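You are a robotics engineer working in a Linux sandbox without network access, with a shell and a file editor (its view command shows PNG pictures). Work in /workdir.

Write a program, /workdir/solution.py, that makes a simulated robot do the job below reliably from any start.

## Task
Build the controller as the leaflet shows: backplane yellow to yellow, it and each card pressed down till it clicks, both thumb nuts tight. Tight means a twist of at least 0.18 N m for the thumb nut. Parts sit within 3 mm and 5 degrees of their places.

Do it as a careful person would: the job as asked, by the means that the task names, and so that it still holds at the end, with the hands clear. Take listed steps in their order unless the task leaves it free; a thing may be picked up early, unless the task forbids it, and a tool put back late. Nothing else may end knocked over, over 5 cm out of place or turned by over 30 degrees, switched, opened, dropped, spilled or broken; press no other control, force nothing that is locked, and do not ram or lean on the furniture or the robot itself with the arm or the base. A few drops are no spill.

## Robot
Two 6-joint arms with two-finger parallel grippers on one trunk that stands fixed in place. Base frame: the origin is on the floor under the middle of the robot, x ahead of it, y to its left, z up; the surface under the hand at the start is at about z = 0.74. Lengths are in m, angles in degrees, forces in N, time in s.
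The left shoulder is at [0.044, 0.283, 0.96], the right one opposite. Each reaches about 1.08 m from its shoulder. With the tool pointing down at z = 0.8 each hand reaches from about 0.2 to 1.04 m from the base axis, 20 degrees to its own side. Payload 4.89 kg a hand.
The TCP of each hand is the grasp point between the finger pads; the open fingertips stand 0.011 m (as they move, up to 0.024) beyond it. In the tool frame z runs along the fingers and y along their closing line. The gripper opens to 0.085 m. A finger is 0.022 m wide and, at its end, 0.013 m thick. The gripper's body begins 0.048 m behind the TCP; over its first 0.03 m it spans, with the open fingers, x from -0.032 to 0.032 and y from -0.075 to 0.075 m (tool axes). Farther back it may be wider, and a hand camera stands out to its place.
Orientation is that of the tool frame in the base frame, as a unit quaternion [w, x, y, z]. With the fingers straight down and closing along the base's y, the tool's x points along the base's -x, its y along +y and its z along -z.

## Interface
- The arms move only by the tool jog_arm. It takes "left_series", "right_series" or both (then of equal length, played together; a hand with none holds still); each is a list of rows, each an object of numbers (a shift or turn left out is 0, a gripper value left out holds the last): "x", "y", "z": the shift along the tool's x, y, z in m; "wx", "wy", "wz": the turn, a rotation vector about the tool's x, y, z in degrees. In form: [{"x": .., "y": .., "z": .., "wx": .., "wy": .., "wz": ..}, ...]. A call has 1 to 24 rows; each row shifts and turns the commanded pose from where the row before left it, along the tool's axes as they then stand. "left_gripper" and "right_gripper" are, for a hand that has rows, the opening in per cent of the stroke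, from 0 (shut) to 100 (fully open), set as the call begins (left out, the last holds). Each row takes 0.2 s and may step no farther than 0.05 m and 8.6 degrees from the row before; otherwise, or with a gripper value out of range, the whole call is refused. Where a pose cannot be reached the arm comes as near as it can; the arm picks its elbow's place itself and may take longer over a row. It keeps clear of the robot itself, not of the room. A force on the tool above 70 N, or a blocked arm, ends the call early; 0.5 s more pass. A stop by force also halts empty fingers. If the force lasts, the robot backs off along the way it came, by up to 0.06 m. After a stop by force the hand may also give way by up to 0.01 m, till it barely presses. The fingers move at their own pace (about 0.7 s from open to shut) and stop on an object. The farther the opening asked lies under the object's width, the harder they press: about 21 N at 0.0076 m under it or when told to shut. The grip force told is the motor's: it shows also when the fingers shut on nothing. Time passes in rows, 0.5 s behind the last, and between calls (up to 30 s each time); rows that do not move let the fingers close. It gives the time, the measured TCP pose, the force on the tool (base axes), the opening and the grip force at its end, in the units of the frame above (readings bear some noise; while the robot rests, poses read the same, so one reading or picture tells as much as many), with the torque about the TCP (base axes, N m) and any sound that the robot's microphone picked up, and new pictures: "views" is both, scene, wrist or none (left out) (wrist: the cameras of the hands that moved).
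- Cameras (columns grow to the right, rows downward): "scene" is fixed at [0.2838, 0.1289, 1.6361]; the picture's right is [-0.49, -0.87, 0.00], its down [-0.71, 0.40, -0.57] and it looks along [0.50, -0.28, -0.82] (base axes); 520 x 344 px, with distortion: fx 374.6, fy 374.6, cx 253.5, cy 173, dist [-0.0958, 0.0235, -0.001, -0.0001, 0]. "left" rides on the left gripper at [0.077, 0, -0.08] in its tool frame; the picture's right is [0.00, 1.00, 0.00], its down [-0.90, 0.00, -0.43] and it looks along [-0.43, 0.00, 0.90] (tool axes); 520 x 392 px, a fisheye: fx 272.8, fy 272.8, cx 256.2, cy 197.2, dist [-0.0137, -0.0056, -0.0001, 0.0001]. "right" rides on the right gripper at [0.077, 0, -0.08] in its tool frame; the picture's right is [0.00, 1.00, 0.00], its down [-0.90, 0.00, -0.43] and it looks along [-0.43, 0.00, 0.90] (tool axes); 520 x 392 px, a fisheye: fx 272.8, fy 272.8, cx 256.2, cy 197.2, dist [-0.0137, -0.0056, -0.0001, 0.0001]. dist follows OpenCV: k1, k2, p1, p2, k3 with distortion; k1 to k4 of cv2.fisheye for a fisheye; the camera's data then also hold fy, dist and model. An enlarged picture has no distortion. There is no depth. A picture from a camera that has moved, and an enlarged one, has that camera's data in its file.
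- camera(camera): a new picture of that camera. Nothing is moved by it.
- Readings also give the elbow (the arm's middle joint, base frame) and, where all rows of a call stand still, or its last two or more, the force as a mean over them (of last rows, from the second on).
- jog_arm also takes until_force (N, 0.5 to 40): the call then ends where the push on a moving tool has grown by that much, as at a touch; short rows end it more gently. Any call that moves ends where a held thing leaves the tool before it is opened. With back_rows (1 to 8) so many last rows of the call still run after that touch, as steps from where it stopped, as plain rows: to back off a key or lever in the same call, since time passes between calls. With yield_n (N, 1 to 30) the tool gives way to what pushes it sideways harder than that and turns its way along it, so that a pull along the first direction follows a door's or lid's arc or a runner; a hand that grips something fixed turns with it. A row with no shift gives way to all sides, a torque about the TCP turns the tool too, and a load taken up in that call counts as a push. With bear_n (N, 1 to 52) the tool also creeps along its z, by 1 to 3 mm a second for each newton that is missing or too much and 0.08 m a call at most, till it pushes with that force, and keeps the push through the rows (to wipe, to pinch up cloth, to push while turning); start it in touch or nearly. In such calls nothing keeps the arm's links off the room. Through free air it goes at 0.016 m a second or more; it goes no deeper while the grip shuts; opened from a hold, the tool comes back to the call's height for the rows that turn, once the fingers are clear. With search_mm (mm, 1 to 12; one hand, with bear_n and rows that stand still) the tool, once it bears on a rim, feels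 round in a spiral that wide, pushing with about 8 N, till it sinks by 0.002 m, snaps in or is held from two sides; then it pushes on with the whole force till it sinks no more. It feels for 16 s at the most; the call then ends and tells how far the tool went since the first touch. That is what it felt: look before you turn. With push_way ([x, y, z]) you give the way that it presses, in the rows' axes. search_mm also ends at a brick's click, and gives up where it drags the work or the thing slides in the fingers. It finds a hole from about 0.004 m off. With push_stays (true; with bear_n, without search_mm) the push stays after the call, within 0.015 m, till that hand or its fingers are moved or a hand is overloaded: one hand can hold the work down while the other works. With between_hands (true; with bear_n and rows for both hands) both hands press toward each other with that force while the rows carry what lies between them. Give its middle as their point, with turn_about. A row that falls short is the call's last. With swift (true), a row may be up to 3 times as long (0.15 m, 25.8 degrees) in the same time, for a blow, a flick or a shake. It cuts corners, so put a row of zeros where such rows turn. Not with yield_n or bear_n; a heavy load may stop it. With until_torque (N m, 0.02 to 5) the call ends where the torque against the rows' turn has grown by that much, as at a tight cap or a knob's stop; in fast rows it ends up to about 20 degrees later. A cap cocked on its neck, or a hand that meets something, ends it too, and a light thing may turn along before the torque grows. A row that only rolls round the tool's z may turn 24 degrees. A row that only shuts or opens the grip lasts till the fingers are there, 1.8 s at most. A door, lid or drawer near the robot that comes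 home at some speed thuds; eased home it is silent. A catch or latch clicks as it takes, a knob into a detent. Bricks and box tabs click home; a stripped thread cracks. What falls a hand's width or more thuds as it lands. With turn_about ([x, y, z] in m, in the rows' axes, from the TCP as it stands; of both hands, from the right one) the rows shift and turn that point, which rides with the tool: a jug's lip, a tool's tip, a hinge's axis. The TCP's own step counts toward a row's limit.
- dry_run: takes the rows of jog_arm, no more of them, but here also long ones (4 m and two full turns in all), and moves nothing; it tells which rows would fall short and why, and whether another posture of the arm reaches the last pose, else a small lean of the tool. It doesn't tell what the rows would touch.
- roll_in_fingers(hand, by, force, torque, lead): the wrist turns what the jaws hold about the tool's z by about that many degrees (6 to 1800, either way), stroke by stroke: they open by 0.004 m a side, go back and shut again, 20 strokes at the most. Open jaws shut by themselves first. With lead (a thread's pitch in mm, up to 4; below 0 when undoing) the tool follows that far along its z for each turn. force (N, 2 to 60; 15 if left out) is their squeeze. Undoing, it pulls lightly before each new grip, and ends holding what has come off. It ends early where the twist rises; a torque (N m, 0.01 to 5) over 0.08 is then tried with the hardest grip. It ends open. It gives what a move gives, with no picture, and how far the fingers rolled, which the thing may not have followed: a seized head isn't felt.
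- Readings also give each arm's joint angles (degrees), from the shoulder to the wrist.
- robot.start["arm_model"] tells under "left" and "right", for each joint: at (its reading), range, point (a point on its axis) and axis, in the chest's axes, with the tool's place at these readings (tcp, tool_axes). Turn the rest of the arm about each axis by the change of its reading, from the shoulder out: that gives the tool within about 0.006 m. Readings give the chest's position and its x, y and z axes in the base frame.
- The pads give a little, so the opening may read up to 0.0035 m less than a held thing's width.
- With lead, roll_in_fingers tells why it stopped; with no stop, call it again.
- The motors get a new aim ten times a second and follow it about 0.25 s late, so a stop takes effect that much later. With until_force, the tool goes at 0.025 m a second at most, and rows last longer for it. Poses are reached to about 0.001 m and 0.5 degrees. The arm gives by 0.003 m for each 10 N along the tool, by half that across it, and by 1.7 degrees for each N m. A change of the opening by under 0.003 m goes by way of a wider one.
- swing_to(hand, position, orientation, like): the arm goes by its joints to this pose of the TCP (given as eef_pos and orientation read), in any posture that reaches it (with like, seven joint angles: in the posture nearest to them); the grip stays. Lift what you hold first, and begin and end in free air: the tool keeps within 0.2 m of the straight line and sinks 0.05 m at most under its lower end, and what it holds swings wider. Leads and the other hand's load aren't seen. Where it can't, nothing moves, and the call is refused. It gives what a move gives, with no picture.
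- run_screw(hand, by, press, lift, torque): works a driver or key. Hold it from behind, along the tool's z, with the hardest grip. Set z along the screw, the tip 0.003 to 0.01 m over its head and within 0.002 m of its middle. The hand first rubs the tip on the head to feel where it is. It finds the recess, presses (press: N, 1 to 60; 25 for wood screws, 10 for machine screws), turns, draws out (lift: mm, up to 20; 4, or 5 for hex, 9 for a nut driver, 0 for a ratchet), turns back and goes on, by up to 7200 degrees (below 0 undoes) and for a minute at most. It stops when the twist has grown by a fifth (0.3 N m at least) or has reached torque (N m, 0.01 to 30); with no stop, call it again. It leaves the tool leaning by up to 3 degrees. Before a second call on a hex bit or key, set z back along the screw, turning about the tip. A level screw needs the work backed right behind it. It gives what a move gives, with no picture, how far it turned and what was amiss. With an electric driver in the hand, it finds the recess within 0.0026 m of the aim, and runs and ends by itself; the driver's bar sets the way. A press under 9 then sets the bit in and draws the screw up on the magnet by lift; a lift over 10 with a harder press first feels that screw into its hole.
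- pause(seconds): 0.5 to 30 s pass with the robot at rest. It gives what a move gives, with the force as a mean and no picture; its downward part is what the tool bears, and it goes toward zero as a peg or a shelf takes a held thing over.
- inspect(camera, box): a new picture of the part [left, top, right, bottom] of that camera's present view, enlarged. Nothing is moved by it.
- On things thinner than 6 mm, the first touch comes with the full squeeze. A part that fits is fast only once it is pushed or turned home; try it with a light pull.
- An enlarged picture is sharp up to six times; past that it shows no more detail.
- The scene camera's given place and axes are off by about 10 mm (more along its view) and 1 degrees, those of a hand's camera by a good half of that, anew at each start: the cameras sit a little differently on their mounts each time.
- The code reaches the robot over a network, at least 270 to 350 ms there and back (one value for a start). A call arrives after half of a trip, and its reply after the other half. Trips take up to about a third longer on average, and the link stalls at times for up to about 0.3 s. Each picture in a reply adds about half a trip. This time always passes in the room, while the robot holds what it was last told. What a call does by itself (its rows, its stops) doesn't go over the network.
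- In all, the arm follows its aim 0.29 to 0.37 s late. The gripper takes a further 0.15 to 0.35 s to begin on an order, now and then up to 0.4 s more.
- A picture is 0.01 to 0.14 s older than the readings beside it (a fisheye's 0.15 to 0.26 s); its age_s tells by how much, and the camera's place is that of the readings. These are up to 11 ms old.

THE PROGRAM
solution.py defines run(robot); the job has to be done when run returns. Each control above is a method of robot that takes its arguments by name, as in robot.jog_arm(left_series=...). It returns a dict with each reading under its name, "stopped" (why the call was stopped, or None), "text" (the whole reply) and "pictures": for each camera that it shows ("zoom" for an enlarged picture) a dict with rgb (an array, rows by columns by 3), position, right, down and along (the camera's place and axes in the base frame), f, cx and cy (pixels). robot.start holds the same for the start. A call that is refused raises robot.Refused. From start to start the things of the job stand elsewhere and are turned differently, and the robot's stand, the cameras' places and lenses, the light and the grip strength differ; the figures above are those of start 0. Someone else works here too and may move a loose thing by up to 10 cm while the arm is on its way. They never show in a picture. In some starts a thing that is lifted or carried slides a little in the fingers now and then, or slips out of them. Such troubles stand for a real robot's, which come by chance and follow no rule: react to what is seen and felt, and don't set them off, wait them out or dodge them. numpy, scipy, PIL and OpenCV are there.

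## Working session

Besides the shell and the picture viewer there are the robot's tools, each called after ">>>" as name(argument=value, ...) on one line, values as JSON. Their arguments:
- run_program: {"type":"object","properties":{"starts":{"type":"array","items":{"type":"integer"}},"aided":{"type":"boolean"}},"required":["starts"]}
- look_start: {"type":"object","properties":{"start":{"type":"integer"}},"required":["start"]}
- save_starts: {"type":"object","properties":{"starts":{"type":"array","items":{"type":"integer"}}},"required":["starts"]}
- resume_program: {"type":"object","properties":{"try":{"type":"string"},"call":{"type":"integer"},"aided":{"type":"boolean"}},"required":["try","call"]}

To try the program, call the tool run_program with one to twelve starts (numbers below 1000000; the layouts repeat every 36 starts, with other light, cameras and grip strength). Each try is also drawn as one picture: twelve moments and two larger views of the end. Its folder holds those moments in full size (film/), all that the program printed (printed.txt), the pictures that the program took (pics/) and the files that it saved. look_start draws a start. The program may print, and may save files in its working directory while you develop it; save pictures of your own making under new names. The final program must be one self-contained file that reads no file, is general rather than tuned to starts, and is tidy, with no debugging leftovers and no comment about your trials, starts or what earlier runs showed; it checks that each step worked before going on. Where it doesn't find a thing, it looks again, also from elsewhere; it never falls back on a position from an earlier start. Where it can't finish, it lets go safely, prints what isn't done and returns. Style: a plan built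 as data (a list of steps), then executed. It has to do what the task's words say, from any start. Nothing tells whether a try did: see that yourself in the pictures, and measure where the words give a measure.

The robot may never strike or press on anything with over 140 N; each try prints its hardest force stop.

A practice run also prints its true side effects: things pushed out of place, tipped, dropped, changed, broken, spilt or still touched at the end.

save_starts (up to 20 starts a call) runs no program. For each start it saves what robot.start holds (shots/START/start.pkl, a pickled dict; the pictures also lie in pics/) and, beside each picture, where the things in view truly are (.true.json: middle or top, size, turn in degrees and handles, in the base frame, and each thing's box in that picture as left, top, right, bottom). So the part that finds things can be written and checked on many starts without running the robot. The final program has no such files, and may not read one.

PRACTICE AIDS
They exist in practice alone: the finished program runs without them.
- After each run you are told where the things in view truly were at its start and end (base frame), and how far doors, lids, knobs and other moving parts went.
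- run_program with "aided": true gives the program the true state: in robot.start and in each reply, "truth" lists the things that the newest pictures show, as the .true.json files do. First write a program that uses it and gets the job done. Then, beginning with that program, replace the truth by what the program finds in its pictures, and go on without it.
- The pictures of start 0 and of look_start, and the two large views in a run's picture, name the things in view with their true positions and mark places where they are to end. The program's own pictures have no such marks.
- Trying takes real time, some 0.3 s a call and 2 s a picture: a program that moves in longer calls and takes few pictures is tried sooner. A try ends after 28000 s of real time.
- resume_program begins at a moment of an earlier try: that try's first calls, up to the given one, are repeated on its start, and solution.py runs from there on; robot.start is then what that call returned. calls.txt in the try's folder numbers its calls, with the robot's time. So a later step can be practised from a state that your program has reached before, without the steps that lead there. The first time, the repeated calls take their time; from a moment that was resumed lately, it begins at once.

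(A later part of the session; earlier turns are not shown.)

```bash
cd /workdir && cat src/c_arm.py src/e_planning.py; cat dev/hook.py; cat dev/sum.py
```

```text
# ---------------------------------------------------------------- arms

SHOULDER = {"left": np.array([60.0, 420, 960]), "right": np.array([60.0, -420, 960])}
UPPER_ARM, FOREARM, WRIST_SIDE, WRIST_LINK, HAND_LENGTH = 425.0, 392.0, 134.0, 100.0, 242.0
STROKE = 85.0
STILL = [{"x": 0.0}] * 2


def fingertip(opening):
    """How far the fingertips stand beyond the TCP."""
    return float(np.interp(opening, [0, 15, 26, 38, 51, 68, 85], [24, 24, 23.6, 22.7, 21.1, 17, 10.7]))


@dataclass
class Posture:
    """Where the arm's links lie, with the elbow up, for a pose of the tool or for each of many."""
    heading: np.ndarray
    spare: np.ndarray
    roll: np.ndarray
    joints: tuple


def posture(side, T):
    inward = 1 if side == "right" else -1
    wrist = T[..., :3, 3] - HAND_LENGTH * T[..., :3, 2]
    away = wrist - SHOULDER[side]
    heading = np.arctan2(away[..., 1], away[..., 0]) - inward * np.arcsin(
        np.minimum(1, WRIST_SIDE / lengths(away[..., :2])))
    across = np.stack([-np.sin(heading), np.cos(heading), 0 * heading], -1)
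    link = np.cross(T[..., :3, 2], across)
    link /= np.maximum(lengths(link), 1e-9)[..., None]
    knuckle = wrist - WRIST_LINK * link
    end = knuckle - inward * WRIST_SIDE * across
    span = end - SHOULDER[side]
    reach = lengths(span)[..., None]
    along = np.minimum(UPPER_ARM, (UPPER_ARM ** 2 - FOREARM ** 2 + reach ** 2) / (2 * reach))
    elbow = SHOULDER[side] + (span * along + np.cross(span, across) * np.sqrt(UPPER_ARM ** 2 - along ** 2)) / reach
    roll = np.arctan2(-(link * T[..., :3, 1]).sum(-1), -(link * T[..., :3, 0]).sum(-1))
    spare = np.minimum(UPPER_ARM + FOREARM - reach, reach - 230)[..., 0]
    return Posture(np.degrees(heading), spare, np.degrees(roll), (wrist, knuckle, end, elbow))


def lean_and_yaw(side, T):
    """A tool pose as a yaw within the wrist's range, and a lean from the vertical that turns with it."""
    lean = rotation_between((0, 0, -1), T[:3, 2])
    yaw = yaw_of(turn(*-lean) @ T @ DOWN)
    arm = posture(side, T)
    near = arm.heading + arm.roll
    return np.r_[apply(pose(yaw=-yaw), lean), near + wrap(yaw - near)]


def between(side, A, B, step):
    """Poses from A to B that never take the wrist through the end of its range."""
    a, b = lean_and_yaw(side, A), lean_and_yaw(side, B)
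    count = int(np.ceil(max(norm(B[:3, 3] - A[:3, 3]) / step, norm(b - a) / 7.5, 1e-6)))
    poses = []
    for share in np.arange(1, count + 1) / count:
        v = a + (b - a) * share
        poses.append(pose(*A[:3, 3] + (B[:3, 3] - A[:3, 3]) * share, v[3]) @ turn(*v[:3]) @ DOWN)
    return poses


class Arm:
    """One arm. Its moves are relative, so a Kalman filter keeps track of the commanded pose."""

    READING = np.diag([1.0] * 3 + [0.18 ** 2] * 3)

    def __init__(self, robot, side, sounds):
        self.robot, self.side, self.sounds = robot, side, sounds
        self.reply = robot.start
        self.mount, self.table_colour, self.pinch = MOUNT, None, 0.0
        self.resync()

    def read(self, name):
        return np.array(self.reply[f"{self.side}_{name}"], float)

    @property
    def place(self):
        return self.T

    @property
    def measured(self):
        w, x, y, z = self.read("orientation")
        T = pose(*self.read("eef_pos") * 1000)
        T[:3, :3] = Rotation.from_quat([x, y, z, w]).as_matrix()
        return T

    @property
    def width(self):
        return float(self.read("width")) * 1000

    @property
    def force(self):
        return self.read("ft_force")

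    @property
    def touch(self):
        """A point on the line along which the force on the tool acts."""
        return self.T[:3, 3] + 1000 * np.cross(self.force, self.read("wrist_torque")) / max(1, norm(self.force) ** 2)

    @property
    def dropped(self):
        return self.width < self.pinch / 2

    def resync(self):
        self.T, self.doubt, self.seen_at = self.measured, self.READING.copy(), self.measured

    def advance(self, T):
        x, y, z = np.radians(T[:3, 3] - self.T[:3, 3])
        F = np.eye(6)
        F[:3, 3:] = [[0, z, -y], [-z, 0, x], [y, -x, 0]]
        self.T, self.doubt = T, F @ self.doubt @ F.T + self.READING * 1e-3

    def correct(self, pace):
        """Takes in the newest reading, if it is a fresh one of an unloaded arm. After a quick move it counts less."""
        if norm(self.force) > 3.5 or norm(offset(self.seen_at, self.measured)) < 8:
            return
        self.seen_at = self.measured
        error = offset(self.T, self.measured)
        if norm(error[:3]) > 5 + pace / 4 or norm(error[3:]) > 1.5:
            return self.resync()
        gain = self.doubt @ inv(self.doubt + self.READING + np.diag([(pace / 12) ** 2] * 3 + [0] * 3))
        self.T, self.doubt = nudged(self.T, gain @ error), self.doubt - gain @ self.doubt

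    def listen(self, reply):
        self.sounds.update(re.findall(r"\w+", " ".join(re.findall(r"heard: (.*)", reply["text"]))))
        return reply

    def take(self, reply):
        self.reply = self.listen(reply)
        return reply

    def jog(self, rows, opening=None, **options):
        options[f"{self.side}_series"] = rows
        if opening is not None:
            options[f"{self.side}_gripper"] = float(np.clip(opening / STROKE * 100, 0, 100))
        return self.take(self.robot.jog_arm(**options))

    def follow(self, poses, opening=None, **options):
        """Goes through the poses, one a row. Tells whether it got to the last."""
        steps = [untwist(inv(A) @ B) for A, B in zip([self.T] + poses, poses)]
        pace = max(norm(v[:3]) + 4 * norm(v[3:]) for v in steps)
        while steps:
            chunk, steps = steps[:24], steps[24:]
            rows = [dict(zip(("x", "y", "z", "wx", "wy", "wz"), map(float, np.r_[v[:3] / 1000, v[3:]])))
                    for v in chunk]
            track = list(itertools.accumulate(map(twist, chunk), np.matmul, initial=self.T))
            reply = self.jog(rows, opening, **options)
            stop = reply["stopped"] or ""
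            if self.dropped:
                self.resync()
                raise Trouble("the part slipped out of the fingers")
            if "as was asked" in stop and "row's line" in stop:
                row = int(re.search(r"row (\d+)", stop).group(1))
                self.stop_between(track[max(0, row - 3)], track[row])
                return False
            if stop or "out of reach" in reply["text"]:
                self.resync()
                raise Trouble(f"the {self.side} arm was held up ({stop or 'out of reach'})")
            self.advance(track[-1])
        self.correct(pace)
        return True

    def stop_between(self, A, B):
        way = offset(A, B)
        length = norm(way[:3])
        if length < 0.1:
            return self.resync()
        line = np.r_[way[:3] / length, 0, 0, 0]
        self.advance(nudged(A, way * (offset(A, self.measured) @ line) / length))
        self.doubt += np.outer(line, line) * 1.0

    def move(self, *targets, step=48.0, angle=8.4, rest=1, opening=None, **options):
        poses = [self.T]
        for target in targets:
            start, way = poses[-1], offset(poses[-1], target)
            count = int(np.ceil(max(norm(way[:3]) / step, norm(way[3:]) / angle, 1e-6)))
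            poses += [nudged(start, way * k / count) for k in range(1, count + 1)]
        return self.follow(poses[1:] + [poses[-1]] * rest, opening, **options)

    def feel(self, target, force, step, rest=0):
        """Moves slowly toward the target. Tells whether it met something on the way."""
        return not self.move(target, step=step, angle=2.0, rest=rest, until_force=force)

    def grip(self, opening):
        self.pinch = 0.0
        self.jog(STILL, opening)


# ---------------------------------------------------------------- room to move

HOVER, FAR = 25.0, 30.0
BENCH_TOP = Thing("table", Shape([box(2000, 2000, (-50, 0))], spacing=4000), pose(z=TABLE))
JOINT = box(56, 56, 56)


def apart(boxes, others, frames):
    """For each frame, how far each of the other boxes lies from each of the boxes, along the boxes' axes."""
    middles = (frames[:, :3, :3] @ others.mean(1).T + frames[:, :3, 3:])[:, :, None]
    spans = (np.abs(frames[:, :3, :3]) @ np.ptp(others, axis=1).T / 2)[:, :, None]
    return (np.abs(middles - boxes.mean(1).T[..., None]) - spans - np.ptp(boxes, axis=1).T[..., None] / 2).max(1)


def gap(boxes, others, frames):
    """The least distance between two sets of boxes, of which the second lies in each of the frames."""
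    return np.maximum(apart(boxes, others, frames), apart(others, boxes, inv(frames)).transpose(0, 2, 1)).min((1, 2))


def clearance(boxes, frames, things):
    """How far the things are from the boxes in each of the frames; FAR at the most."""
    back, hull = inv(frames.reshape(-1, 4, 4)), np.array([[boxes[:, 0].min(0), boxes[:, 1].max(0)]])
    least = np.full(len(back), FAR)
    for thing in things:
        places = back @ thing.place
        near = np.flatnonzero(gap(hull, thing.shape.bounds[None], places) < least)
        for some in np.array_split(near, len(near) // 500 + 1) if len(near) else ():
            least[some] = np.minimum(least[some], gap(boxes, thing.shape.boxes, places[some]))
    return least.reshape(frames.shape[:-2])


def finger_boxes(width, opening):
    """The room that the fingers take as they shut from an opening to a width."""
    inner, outer, tip = width / 2, opening / 2, fingertip(width)
    return np.array(mirrored("y", box(7, (inner, outer + 7), (tip - 4, tip)),
                             box(11, (inner, outer + 13), (tip - 38, tip - 4))))


def hand_boxes(opening):
    inner, tip = opening / 2, fingertip(opening)
    return np.array([box(20, inner + 20, (-50, tip - 34)), box(15, inner + 38, (-50, tip - 42)),
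                     box(20, 64 + opening / 7, (-120, -42)), box(38, 45, (-240, -48)), box((-56, 102), 25, (-125, -72))])


def wrist_points(side, T):
    """The middles of cubes whose bottoms lie as low as the wrist's joints and the thinner links behind them."""
    wrist, knuckle, end, elbow = posture(side, T).joints
    links = np.stack([(knuckle + end) / 2, end, 0.8 * end + 0.2 * elbow]) + (0, 0, 12)
    return np.stack([wrist, knuckle, *links], -2)


def strain(side, T, caution):
    """How near the arm is to its limits; infinite past them."""
    arm, lean = posture(side, T), 180 - tilt_of(T)
    roll = np.abs(arm.roll)
    effort = 0.25 * np.maximum(0, 45 - arm.spare) + 0.2 * np.maximum(0, roll - 140) + 0.01 * roll + 0.5 * lean
    return np.where((arm.spare > 6 + caution) & (roll < 172.5 - caution / 4) & (lean < 62), effort, np.inf)


def hardship(side, T, hold, opening, things, caution, margin):
    """How hard it is to come to each of the tool poses and to leave it, with that margin to the things."""
    effort = strain(side, T, caution)

    def add(cost):
        left = effort < np.inf
        effort[left] += cost(T[left], margin[left])

    def cramp(room, least):
        return np.where(room > least, 2 * np.maximum(0, 7 - room), np.inf)

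    fingers, hand, solid = finger_boxes(hold.width, opening), hand_boxes(opening), things + [BENCH_TOP]
    add(lambda T, _: np.maximum(strain(side, backed(T, HOVER), caution), strain(side, raised(T, hold.rise), caution))
        - strain(side, T, caution))
    add(lambda T, _: np.where(clearance(fingers, T, [BENCH_TOP]) > 0.4, 0, np.inf))
    add(lambda T, more: cramp(clearance(hand, T, solid), 3 + more))
    add(lambda T, more: cramp(clearance(fingers, T, things), 1 + more))
    add(lambda T, _: cramp(clearance(JOINT[None], placed(wrist_points(side, T)), solid).min(1), 8))
    add(lambda T, _: cramp(clearance(np.r_[fingers, hand], backed(T, HOVER), things), 1))
    return effort


def cells(points):
    """The indices of these points in the maps of the bench."""
    index = np.rint((points[..., :2] - BENCH[0, 0]) / CELL).astype(int)
    return tuple(np.moveaxis(np.clip(index, 0, np.array(BENCH.shape[:2]) - 1), -1, 0))


def heights(things, margin=0):
    """A map of the things' tops, widened by the margin. It is 0 where there are none."""
    tops = np.zeros(BENCH.shape[:2], np.float32)
    solids = [apply(thing.place, corners(b)) for thing in things for b in thing.shape.boxes]
    for points in sorted(solids, key=lambda points: points[:, 2].max()):
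        cv2.fillConvexPoly(tops, cv2.convexHull(np.c_[cells(points)[::-1]].astype(np.int32)), points[:, 2].max())
    return cv2.dilate(tops, disc(2 * margin / CELL))


def inland(mask):
    """How far each cell lies within a mask of the bench."""
    return cv2.distanceTransform(mask.astype(np.uint8), cv2.DIST_L2, 3) * CELL


def skimming(side, way, points, relief, wall, slope):
    """The way lifted so that these points of the tool pass over the relief, and drawn back into reach and off the wall."""
    lowest, rows = way[:, 2, 3].copy(), np.arange(len(way))
    for _ in range(60):
        joints = (wrist_points(side, way)[:, :, None] + corners(JOINT) * [0.7, 0.7, 1]).reshape(len(way), -1, 3)
        body = np.concatenate([points @ way[:, :3, :3].transpose(0, 2, 1) + way[:, None, :3, 3], joints], 1)
        least = np.maximum(lowest, way[:, 2, 3] + (relief[cells(body)] - body[..., 2]).max(1))
        lift = (least - slope * np.maximum(0, np.abs(rows[:, None] - rows) - 0.5)).max(1) - way[:, 2, 3]
        way[:, 2, 3] += lift
        beyond = np.maximum(0, 6 - posture(side, way).spare)
        stuck = (beyond > 0) | (wall[cells(body)] > body[..., 2] + lift[:, None]).any(1)
        if not stuck.any():
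            break
        back = SHOULDER[side][:2] - way[stuck, :2, 3]
        way[stuck, :2, 3] += back * ((4 + beyond[stuck] / 2) / lengths(back))[:, None]
    return [*way, raised(way[-1], least[-1] - way[-1, 2, 3])]


# ================================================================ dev hook
import pickle, time, traceback, functools
np.set_printoptions(suppress=True, precision=1, linewidth=200)
DEV = dict(job=None, n=0, t=0, truth=[])
def _state(job):
    def h(t): return None if t.holder is None else t.holder.side if isinstance(t.holder, Arm) else job.bench.things.index(t.holder)
    names = {id(v): k for k, v in globals().items() if isinstance(v, Shape)} | {id(v): f"CARDS['{k}']" for k, v in CARDS.items()}
    return dict(things=[(t.name, names[id(t.shape)], t.pose.copy(), h(t), job.bench.parts.index(t) if t in job.bench.parts else None) for t in job.bench.things],
                arms={s: (a.T.copy(), a.mount.copy(), a.table_colour, a.width) for s, a in job.arms.items()}, side=job.arm.side)
class _Robot:
    def __init__(s, robot): s.r = robot; s.start = robot.start; s.Refused = robot.Refused; s.calls = 0
    def __getattr__(s, name):
        def call(**kw):
            reply = getattr(s.r, name)(**kw); s.calls += 1
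            DEV['t'] = reply.get('time', DEV['t'])
            odd = [l[:170] for l in reply['text'].split('\n') if l.startswith(('heard', 'fingers rolled')) or (l.startswith('stopped') and 'as was asked' not in l)]
            odd += [l[:250] for l in reply['text'].split('\n') if 'out of reach' in l]
            if odd: say('   !', *odd)
            if name in ('camera', 'inspect'):
                t = reply.get('truth'); t = t['things'] if isinstance(t, dict) else t
                DEV['truth'] = t or []
                pic = list(reply['pictures'].values())[0]
                pickle.dump(dict(pic=pic, state=_state(DEV['job']), truth=t, call=s.calls), open(f"view{DEV['n']:03}.pkl", 'wb')); DEV['n'] += 1
            return reply
        return call
def say(*a): _print(f"[{DEV['job'].robot.calls} {DEV['t']:.0f}s v{DEV['n'] - 1}]", *a, file=DEV.setdefault('f', open('log.txt', 'a')), flush=True)
_print = print
def print(*a, **k):
    _print(*a, **k); say('>>', *a)
def err(thing):
    c = apply(thing.place, thing.shape.bounds.mean(0)); best = None
    for t in DEV['truth']:
        if thing.name.split()[0] in t['name'] and (thing.name != 'card rack'):
            d = c - np.array(t['centre']) * 1000
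            if best is None or norm(d) < norm(best[0]): best = d, (yaw_of(thing.place) - t['yaw'] + 90) % 180 - 90, t['tilt']
    return '' if best is None else f"err {best[0]} yaw {best[1]:.1f} tilt {best[2]}"
_match = best_fit
def best_fit(view, t, things, *a):
    before = t.pose; _match(view, t, things, *a)
    say('  fit', t.name, 'HELD' if isinstance(t.holder, Arm) else '', untwist(inv(before) @ t.pose), f"sup {support([view], t, things):.2f} col {colour_match([view], t, things):.2f}", err(t))
def _trace(cls, name, show):
    f = getattr(cls, name)
    @functools.wraps(f)
    def g(self, *a, **k):
        t0 = time.process_time(); out = f(self, *a, **k); text = show(self, a, out, time.process_time() - t0)
        if text: say(text)
        return out
    setattr(cls, name, g)
def _po(T): return f"{T[:3, 3].round()} yaw {yaw_of(T):.0f} tilt {tilt_of(T):.0f}"
def _mv(m):
    if not m: return 'none'
    return f"{m.manner} {m.thing.name} {m.grip.side} lean {180 - tilt_of(m.thing.place @ m.grip.grasp):.0f} w {m.grip.hold.width:.0f} from {_po(m.thing.place)} to {_po(m.goal)}"
def _next(s, a, o, t):
    job = DEV['job']
    pickle.dump(dict(state=_state(job), table=job.bench.table, clutter=job.bench.clutter, wall=[w.shape.boxes for w in job.bench.wall]), open(f"state{job.robot.calls:03}.pkl", 'wb'))
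    return f"== {_mv(o)} ({t:.0f}s)"
_trace(Planner, 'next_move', _next)
_trace(Planner, 'rescue', lambda s, a, o, t: (o or s.bench.astray()) and _next(s, a, o, t) + ' rescue')
_trace(Arm, 'feel', lambda s, a, o, t: o and f"  touch {s.T[2, 3] - a[0][2, 3]:.1f} short F {s.force}")
_trace(Arm, 'grip', lambda s, a, o, t: f"  grip {a[0]:.0f} {ft(s)}")
def ft(a): return f"Ft {a.T[:3, :3].T @ a.force} M {a.T[:3, :3].T @ a.read('wrist_torque') * 100} w {a.width:.1f}"
_trace(Job, 'ease', lambda s, a, o, t: f"  ease {o} {ft(s.arm)}")
_trace(Job, 'slide_down', lambda s, a, o, t: f"  down at {o:.1f}")
_trace(Job, 'catch_thread', lambda s, a, o, t: f"  caught {ft(s.arm)}")
_trace(Job, 'press', lambda s, a, o, t: f"  pressed {a[0].name} latched {s.latched}")
_trace(Bench, 'find', lambda s, a, o, t: f"  find {a[1].name} {o} {_po(a[1].pose) if o else ''} {t:.0f}s")
_trace(Bench, 'guesses', lambda s, a, o, t: f"  guesses {a[1].name} at {a[2]}: {[_po(T) for T in o]} {t:.0f}s")
_trace(Bench, 'ranked', lambda s, a, o, t: f"    ranked {[(round(float(e[0]), 2), round(tilt_of(e[1]))) for e in o[:5]]} {t:.0f}s")
_trace(Bench, 'strays', lambda s, a, o, t: f"  strays {o}")
_trace(Bench, 'confirm', lambda s, a, o, t: f"  confirm {a[1].name} {o} {_po(a[1].place)} holder {a[1].holder and a[1].holder.name} {err(a[1])} {t:.0f}s")
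_init = Job.__init__
def _ini(self, robot):
    DEV['job'] = self; _init(self, _Robot(robot))
Job.__init__ = _ini
_run = run
def run(robot):
    try: _run(robot)
    except Exception:
        say(traceback.format_exc()); raise
import sys,glob,re
# sum.py runprefix [pattern]
for f in sorted(glob.glob(f'/workdir/runs/{sys.argv[1]}*/log.txt'),key=lambda f:int(re.search(r'start(\d+)',f).group(1))):
    out=[];L=open(f).read().split('\n');full=len(sys.argv)>2
    for l in L:
        m=re.match(r'\[(\d+) (\d+)s v(-?\d+)\] (.*)',l)
        if not m:
            if 'Error' in l: out.append(l)
            continue
        c,t,v,x=m.groups();x=x.strip()
        sh=lambda s:s.replace(' card','').replace('thumb ','').replace('retaining ','').replace(' cassette','').replace('air ','')
        if x.startswith('== install'): out.append(sh(re.match(r'== install (.*?) (left|right)',x).group(1))[:3]+('*' if 'rescue' in x else ''))
        elif x.startswith('== none'): out.append('NONE')
        elif x.startswith('=='): out.append(sh('-'.join(re.match(r'== (\w+) (.*?) (left|right)',x).groups()[:2])))
        elif x.startswith('DROP'): out.append(f'\n   DROP@v{v}')
        elif x.startswith('confirm'):
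            k=re.search(r'(True|False) .* tilt (\d+) holder (.*?) (?:err \[(.*?)\] yaw (\S+) tilt (\d+))? ?\d+s',x);e=k.group(4)
            e=f' e{sum(float(a)**2 for a in e.split())**.5:.0f} t{k.group(2)}/{k.group(6)}' if e else ' e?'
            out.append(f"<v{v} {'ok' if k.group(1)=='True' else 'no'}{e}{'' if k.group(3)=='None' else ' '+k.group(3).split()[-1]}>")
        elif x.startswith('>> Trouble'): out.append('['+sh(x[12:-1]).replace('the part slipped out of the fingers','slip').replace('the ','')[:45]+']')
        elif x.startswith(('>> Stopped','>> The con','CAPPED','CAUGHT','WINDOW')): out.append(x+f' {t}s')
        elif x.startswith('>> Not'): out.append(x[:60])
        elif x.startswith('strays'): out.append('strays')
        elif 'pop' in x: out.append('POP')
        elif x.startswith('down at') and float(x.split()[-1])>20: out.append('^')
    print(f.split('/')[-2],' '.join(out))
```

```bash
cd /workdir && for f in runs/03[23]*/log.txt; do if grep -q "pop" $f; then echo "=== $f"; grep -n -B7 -A10 "pop" $f | grep -v "fit " | cut -c1-150 | head -50; fi; done | head -220
```

```text
=== runs/032_start182/log.txt
99-[216 580s v37]   grip 0 Ft [-0.3 -0.7  0.1] M [-1.   0.  -2.8] w 12.0
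102-[222 596s v38]   touch 0.8 short F [ 0.8 -0.8 -0.1]
103-[228 607s v38]   ease True Ft [-0.2 -0.4  0.7] M [ 1.1 -5.   2.8] w 12.0
104-[229 609s v38]   down at 12.4
105:[230 611s v38]    ! heard: pop
106-[230 611s v38]   grip 16 Ft [ 0.5 -0.4  0.1] M [4.1 0.2 0.6] w 15.9
107-[235 621s v38]    ! heard: snap
108-[235 621s v38]   touch 6.2 short F [ 0.3 -0.4  0. ]
109-[235 621s v38]   ease False Ft [-0.5 -0.  -0. ] M [-1.  3.  3.] w 0.0
110-[235 621s v38]   down at 0.2
111-[236 623s v38]   pressed green card latched 4
112-[240 631s v38]   touch 7.5 short F [-0.3 -0.7  0.1]
113-[245 640s v38]   ease False Ft [ 0.9 -0.9 -8.9] M [ 5.8  0.7 -5. ] w 0.0
114-[245 640s v38]   down at 2.3
115-[246 642s v38]   pressed green card latched 4
=== runs/032_start187/log.txt
91-[178 459s v28]   touch 1.3 short F [ 0.1  0.2 -0.1]
92-[184 470s v28]   ease True Ft [-1.8  2.9 -5.1] M [-25.2  -1.7   1.5] w 11.9
93-[185 471s v28]   touch 18.0 short F [-2.9  1.5 -0.2]
94-[191 482s v28]   ease True Ft [-0.7  1.6 -2.5] M [-9.3  3.3 -0.2] w 11.9
95-[193 485s v28]   down at 13.0
96:[194 487s v28]    ! heard: pop
97-[194 487s v28]   grip 16 Ft [1.1 0.6 0.9] M [0.2 0.2 2.2] w 15.9
98-[199 497s v28]    ! heard: snap
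99-[199 497s v28]   touch 9.8 short F [-0.3 -0.2  0.4]
100-[199 497s v28]   ease False Ft [ 0.3  0.3 -0.3] M [ 0.2 -1.   0.1] w 0.1
101-[199 497s v28]   down at 3.9
102-[200 499s v28]   pressed green card latched 5
103-[204 507s v28]   touch 8.8 short F [-0.5 -0.3  1.7]
104-[210 518s v28]   ease False Ft [ 0.9  0.8 -8.7] M [-5.1 -8.3 -1.9] w 0.1
105-[210 518s v28]   down at 2.2
106-[211 520s v28]   pressed green card latched 5
=== runs/032_start190/log.txt
142-[315 797s v52] == install yellow card right lean 25 w 12 from [840. 165. 745.] yaw -90 tilt 0 to [ 785. -237.  754.] yaw -86 tilt 0 (0s)
145-[327 825s v54]   grip 0 Ft [ 0.1  0.7 -0.3] M [-1.6 -0.1  8.5] w 12.2
148-[335 845s v55]   down at 13.0
149:[336 846s v55]    ! heard: pop
150-[336 846s v55]   grip 16 Ft [0.2 0.4 0.2] M [-1.4 -0.1  1.8] w 15.9
151-[341 857s v55]    ! heard: snap
152-[341 857s v55]   touch 7.7 short F [0.1 0.  0.3]
153-[341 857s v55]   ease False Ft [-0.1 -0.  -0.3] M [ 1.1 -1.9 -1. ] w 0.0
154-[341 857s v55]   down at 1.8
155-[342 859s v55]   pressed yellow card latched 6
156-[346 867s v55]   touch 8.2 short F [ 0.4 -0.2  0.4]
157-[352 877s v55]   ease False Ft [ 0.7  1.8 -8. ] M [-9.5  6.3  1. ] w 0.0
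158-[352 877s v55]   down at 1.5
159-[353 879s v55]   pressed yellow card latched 6
=== runs/033_start193/log.txt
93-[195 525s v37]   grip 0 Ft [ 0.8  0.5 -0.4] M [-2.9  3.   0.8] w 12.1
96-[202 546s v38]   touch -0.0 short F [-0.6  1.2  0.2]
97-[208 557s v38]   ease True Ft [ 0.2  0.1 -0. ] M [-5.7  3.9 -1.6] w 12.1
98-[208 557s v38]   down at 9.2
99:[209 559s v38]    ! heard: pop
100-[209 559s v38]   grip 16 Ft [-0.5  0.7 -0.4] M [ 0.7 -1.9  0.8] w 16.1
101-[214 569s v38]    ! heard: snap
102-[214 569s v38]   touch 8.3 short F [0.5 0.1 0.2]
103-[214 569s v38]   ease False Ft [-0.5 -0.  -0. ] M [-1.5 -0.5  1.6] w 0.1
104-[214 569s v38]   down at 2.3
105-[215 572s v38]   pressed green card latched 5
106-[219 580s v38]   touch 8.4 short F [0.5 0.7 0.4]
107-[225 591s v38]   ease False Ft [-2.3  1.2 -7.9] M [-5.8  2.7  1. ] w 0.1
108-[225 591s v38]   down at 1.7
109-[226 593s v38]   pressed green card latched 5
=== runs/033_start194/log.txt
52-[111 301s v25]   grip 0 Ft [ 1.   1.2 -0.3] M [-0.2 -1.  -1. ] w 11.9
55-[118 318s v26]   touch 18.1 short F [ 0.6 -0.4  0.2]
56-[124 328s v26]   ease True Ft [0.3 0.6 0.3] M [-1.8 -2.4 -1.7] w 11.9
57-[125 330s v26]   down at 12.9
58:[126 331s v26]    ! heard: pop
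59-[126 331s v26]   grip 16 Ft [-0.2 -0.  -0.4] M [0.  1.9 3. ] w 16.0
60-[131 341s v26]   touch 7.8 short F [ 0.7 -0.4  0.7]
61-[133 344s v26]    ! heard: snap
62-[133 344s v26]   ease False Ft [-0.5  0.9 -3.2] M [-5.1  3.9  4. ] w 0.0
63-[133 344s v26]   down at 1.8
64-[134 346s v26]   pressed blue card latched 2
65-[138 354s v26]   touch 7.0 short F [ 0.1 -0.2  0.9]
66-[143 362s v26]   ease False Ft [ 1.7  0.1 -8.7] M [0.8 9.5 1. ] w 0.0
67-[143 362s v26]   down at 1.3
68-[144 364s v26]   pressed blue card latched 2
=== runs/033_start197/log.txt
85-[188 524s v42]   grip 0 Ft [ 0.4  2.5 -0.2] M [-6. -1. -1.] w 12.6
88-[195 543s v43]   touch -1.3 short F [-0.9  1.1 -0.4]
89-[201 554s v43]   ease True Ft [ 0.2 -0.1 -0.4] M [-3.1 -0.5  1. ] w 12.2
90-[201 554s v43]   down at 7.9
91:[202 556s v43]    ! heard: pop
92-[202 556s v43]   grip 16 Ft [0.6 0.4 0.7] M [-0.2 -1.   4. ] w 16.1
93-[203 558s v43] == lay thumb nut right lean 1 w 27 from [750. -20. 755.] yaw 178 tilt 89 to [ 805. -483.  743.] yaw -178 tilt 29 (10s) rescue
94-[210 587s v44]   grip 0 Ft [ 1.1  0.4 -0.5] M [-2.   1.1  1. ] w 26.5
95-[215 602s v44]   touch 7.4 short F [-0.5 -0.2  1.2]
96-[216 604s v44]   grip 34 Ft [0.5 0.6 0.5] M [-0.6 -2.2  2.7] w 34.4
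97-[228 625s v49]     ranked [(1.15, 3), (1.14, 1), (1.13, 3), (1.13, 3), (1.13, 2)] 6s
98-[228 625s v49]     ranked [(1.14, 3), (1.14, 3), (1.13, 3), (1.13, 3), (1.13, 3)] 2s
99-[228 625s v49]   guesses thumb nut at [ 803.9 -480.   790. ]: ['[ 806. -483.  741.] yaw 40 tilt 3'] 37s
100-[238 670s v54]     ranked [(0.95, 3), (0.93, 4), (0.91, 3), (0.8, 7), (0.77, 10)] 2s
101-[238 670s v54]   confirm thumb nut True [ 805. -483.  740.] yaw 36 tilt 0 holder None err [ 0.2  0.3 -0.2] yaw -33.8 tilt 0 2s
=== runs/033_start198/log.txt
59-[141 365s v28]   grip 0 Ft [-0.3  0.2  0.1] M [-1.2 -1.   0.7] w 12.0
63-[151 394s v30]   down at 12.9
64:[152 396s v30]    ! heard: pop
65-[152 396s v30]   grip 16 Ft [ 0.8 -0.5 -0.4] M [-0.1 -1.  -0. ] w 15.7
66-[157 405s v30]    ! heard: snap
67-[157 405s v30]   touch 8.8 short F [-0.6  0.3 -0.2]
68-[157 405s v30]   ease False Ft [-0.6 -0.3 -0. ] M [ 1.2 -2.1 -0.6] w 0.0
69-[157 405s v30]   down at 2.8
70-[158 407s v30]   pressed blue card latched 2
71-[162 415s v30]   touch 9.3 short F [-1.  -0.1  1.2]
72-[168 425s v30]   ease True Ft [ 2.1 -0.9 -5.5] M [-1.8  1.1 -0.7] w 0.0
73-[169 427s v30]   touch 8.1 short F [-0.8  0.   1.1]
74-[175 437s v30]   ease False Ft [ 2.8  2.3 -9.2] M [-1.1 -2.9 -0.4] w 0.0
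75-[175 437s v30]   down at 2.0
76:[176 439s v30]    ! heard: pop
77-[176 439s v30]   pressed blue card latched 1
78-[180 447s v30]    ! heard: snap
79-[180 447s v30]   touch 9.2 short F [ 0.5 -0.3 -0.3]
80-[180 447s v30]   ease False Ft [0.3 0.3 0.5] M [5.  0.7 1.2] w 0.0
81-[180 447s v30]   down at 3.2
82-[181 449s v30]   pressed red card latched 2
83-[185 462s v30]   touch 6.5 short F [ 0.  -0.3  0.1]
84-[191 472s v30]   ease True Ft [-2.8 -1.6 -6.8] M [ 7.7 -2.5 -2.7] w 0.0
85-[192 474s v30]   touch 6.5 short F [0.7 0.6 1. ]
86-[198 484s v30]   ease True Ft [-0.3 -1.2 -7.5] M [ 7.3  7.6 -1.6] w 0.0
```

```bash
cd /workdir && for f in runs/03[0-3]*/log.txt; do if grep -q "pop" $f; then echo "$(basename $(dirname $f)) $(grep -E "pop|pressed|heard: snap|== install" $f | sed -E 's/.*heard: (.*)/(\1)/; s/.*pressed (\w+).*latched (.*)/p:\1\2/; s/.*== install (\w+).* lean ([0-9]+).*/| \1 L\2/' | tr '\n' ' ' | cut -c1-420)"; fi; done
```

```text
030_start154 | backplane L0 (snap) | red L5 (snap) p:red2 | blue L10 (snap) p:blue3 | white L10 (pop) (snap) p:white3 p:white3 (snap) p:blue4 | green L15 (snap) p:green5 | green L30 (pop) (snap) p:green5 p:green5 (snap) p:green6 | yellow L25 (snap) p:yellow7 | air L5 p:air7 | fan L10 p:fan7 | retaining L0 | thumb L0 | thumb L0 | thumb L0 | thumb L0 
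030_start174 | backplane L0 (snap) | red L10 (snap) p:red2 | blue L10 (pop) (snap) p:blue2 p:blue2 (snap) p:red3 | white L0 (snap) p:white4 | green L15 (snap) p:green5 | green L0 (snap) p:green6 | yellow L10 (snap) p:yellow7 | air L5 p:air7 | fan L10 p:fan7 | retaining L0 | thumb L0 | thumb L0 | thumb L0 | thumb L0 | thumb L0 | thumb L0 | thumb L0 | thumb L0 | thumb L0 
032_start182 | backplane L0 (snap) | red L30 (snap) p:red2 | blue L35 (snap) p:blue3 | white L15 (snap) p:white4 | green L20 (pop) (snap) p:green4 p:green4 (snap) p:white5 | green L30 (snap) p:green6 | yellow L30 (snap) p:yellow7 | air L5 p:air7 | fan L10 p:fan7 | retaining L0 | thumb L0 | thumb L0 
032_start187 | backplane L0 (snap) | red L0 (snap) p:red2 | blue L5 (snap) p:blue3 | white L0 (snap) p:white4 | green L0 (snap) p:green5 | green L20 (pop) (snap) p:green5 p:green5 (snap) p:green6 | yellow L15 (snap) p:yellow7 | air L0 p:air7 | fan L0 p:fan7 | retaining L15 | thumb L0 | thumb L0 
032_start190 | backplane L0 (snap) p:backplane1 | red L0 (snap) p:red2 | blue L5 (snap) p:blue3 | white L10 (snap) p:white4 | green L15 (snap) p:green5 | green L25 (snap) p:green6 | yellow L25 (pop) (snap) p:yellow6 p:yellow6 (snap) p:green7 | air L5 p:air7 | fan L10 p:fan7 | retaining L0 | thumb L0 | thumb L0 | thumb L0 | thumb L0 | thumb L0 
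033_start193 | backplane L0 (snap) | red L0 (snap) p:red2 | blue L0 (snap) p:blue3 | white L0 (snap) p:white4 | green L5 (snap) p:green5 | green L15 (pop) (snap) p:green5 p:green5 (snap) p:green6 | yellow L15 (snap) p:yellow7 | air L0 p:air7 | fan L0 p:fan7 | retaining L0 | thumb L0 | thumb L0 | thumb L0 
033_start194 | backplane L0 (snap) p:backplane1 | red L0 (snap) p:red2 | blue L10 (pop) (snap) p:blue2 p:blue2 (snap) p:red3 | white L0 (snap) p:white4 | green L5 (snap) p:green5 | green L0 (snap) p:green6 | yellow L0 | yellow L0 | yellow L55 (snap) p:yellow7 | air L0 | air L0 p:air7 | fan L0 p:fan7 | retaining L0 | retaining L0 | thumb L0 
033_start197 | backplane L0 (snap) | red L0 (snap) p:red2 | blue L10 (snap) p:blue3 | white L0 (pop) (snap) p:white3 p:white3 (snap) p:blue4 | green L10 | green L0 (snap) p:green5 | green L0 | green L7 (snap) p:green6 | yellow L5 (snap) p:yellow7 | air L0 p:air7 | fan L0 p:fan7 | retaining L0 
033_start198 | backplane L0 (snap) | red L15 (snap) p:red2 | blue L15 (pop) (snap) p:blue2 (pop) p:blue1 (snap) p:red2 p:backplane2 | white L5 (snap) p:white3 | green L5 (snap) p:green4 | green L5 (snap) p:green5 | yellow L0 (snap) p:yellow6 | air L0 p:air6 | fan L0 p:fan6 | retaining L5 | thumb L0 | thumb L0 | thumb L0 
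```

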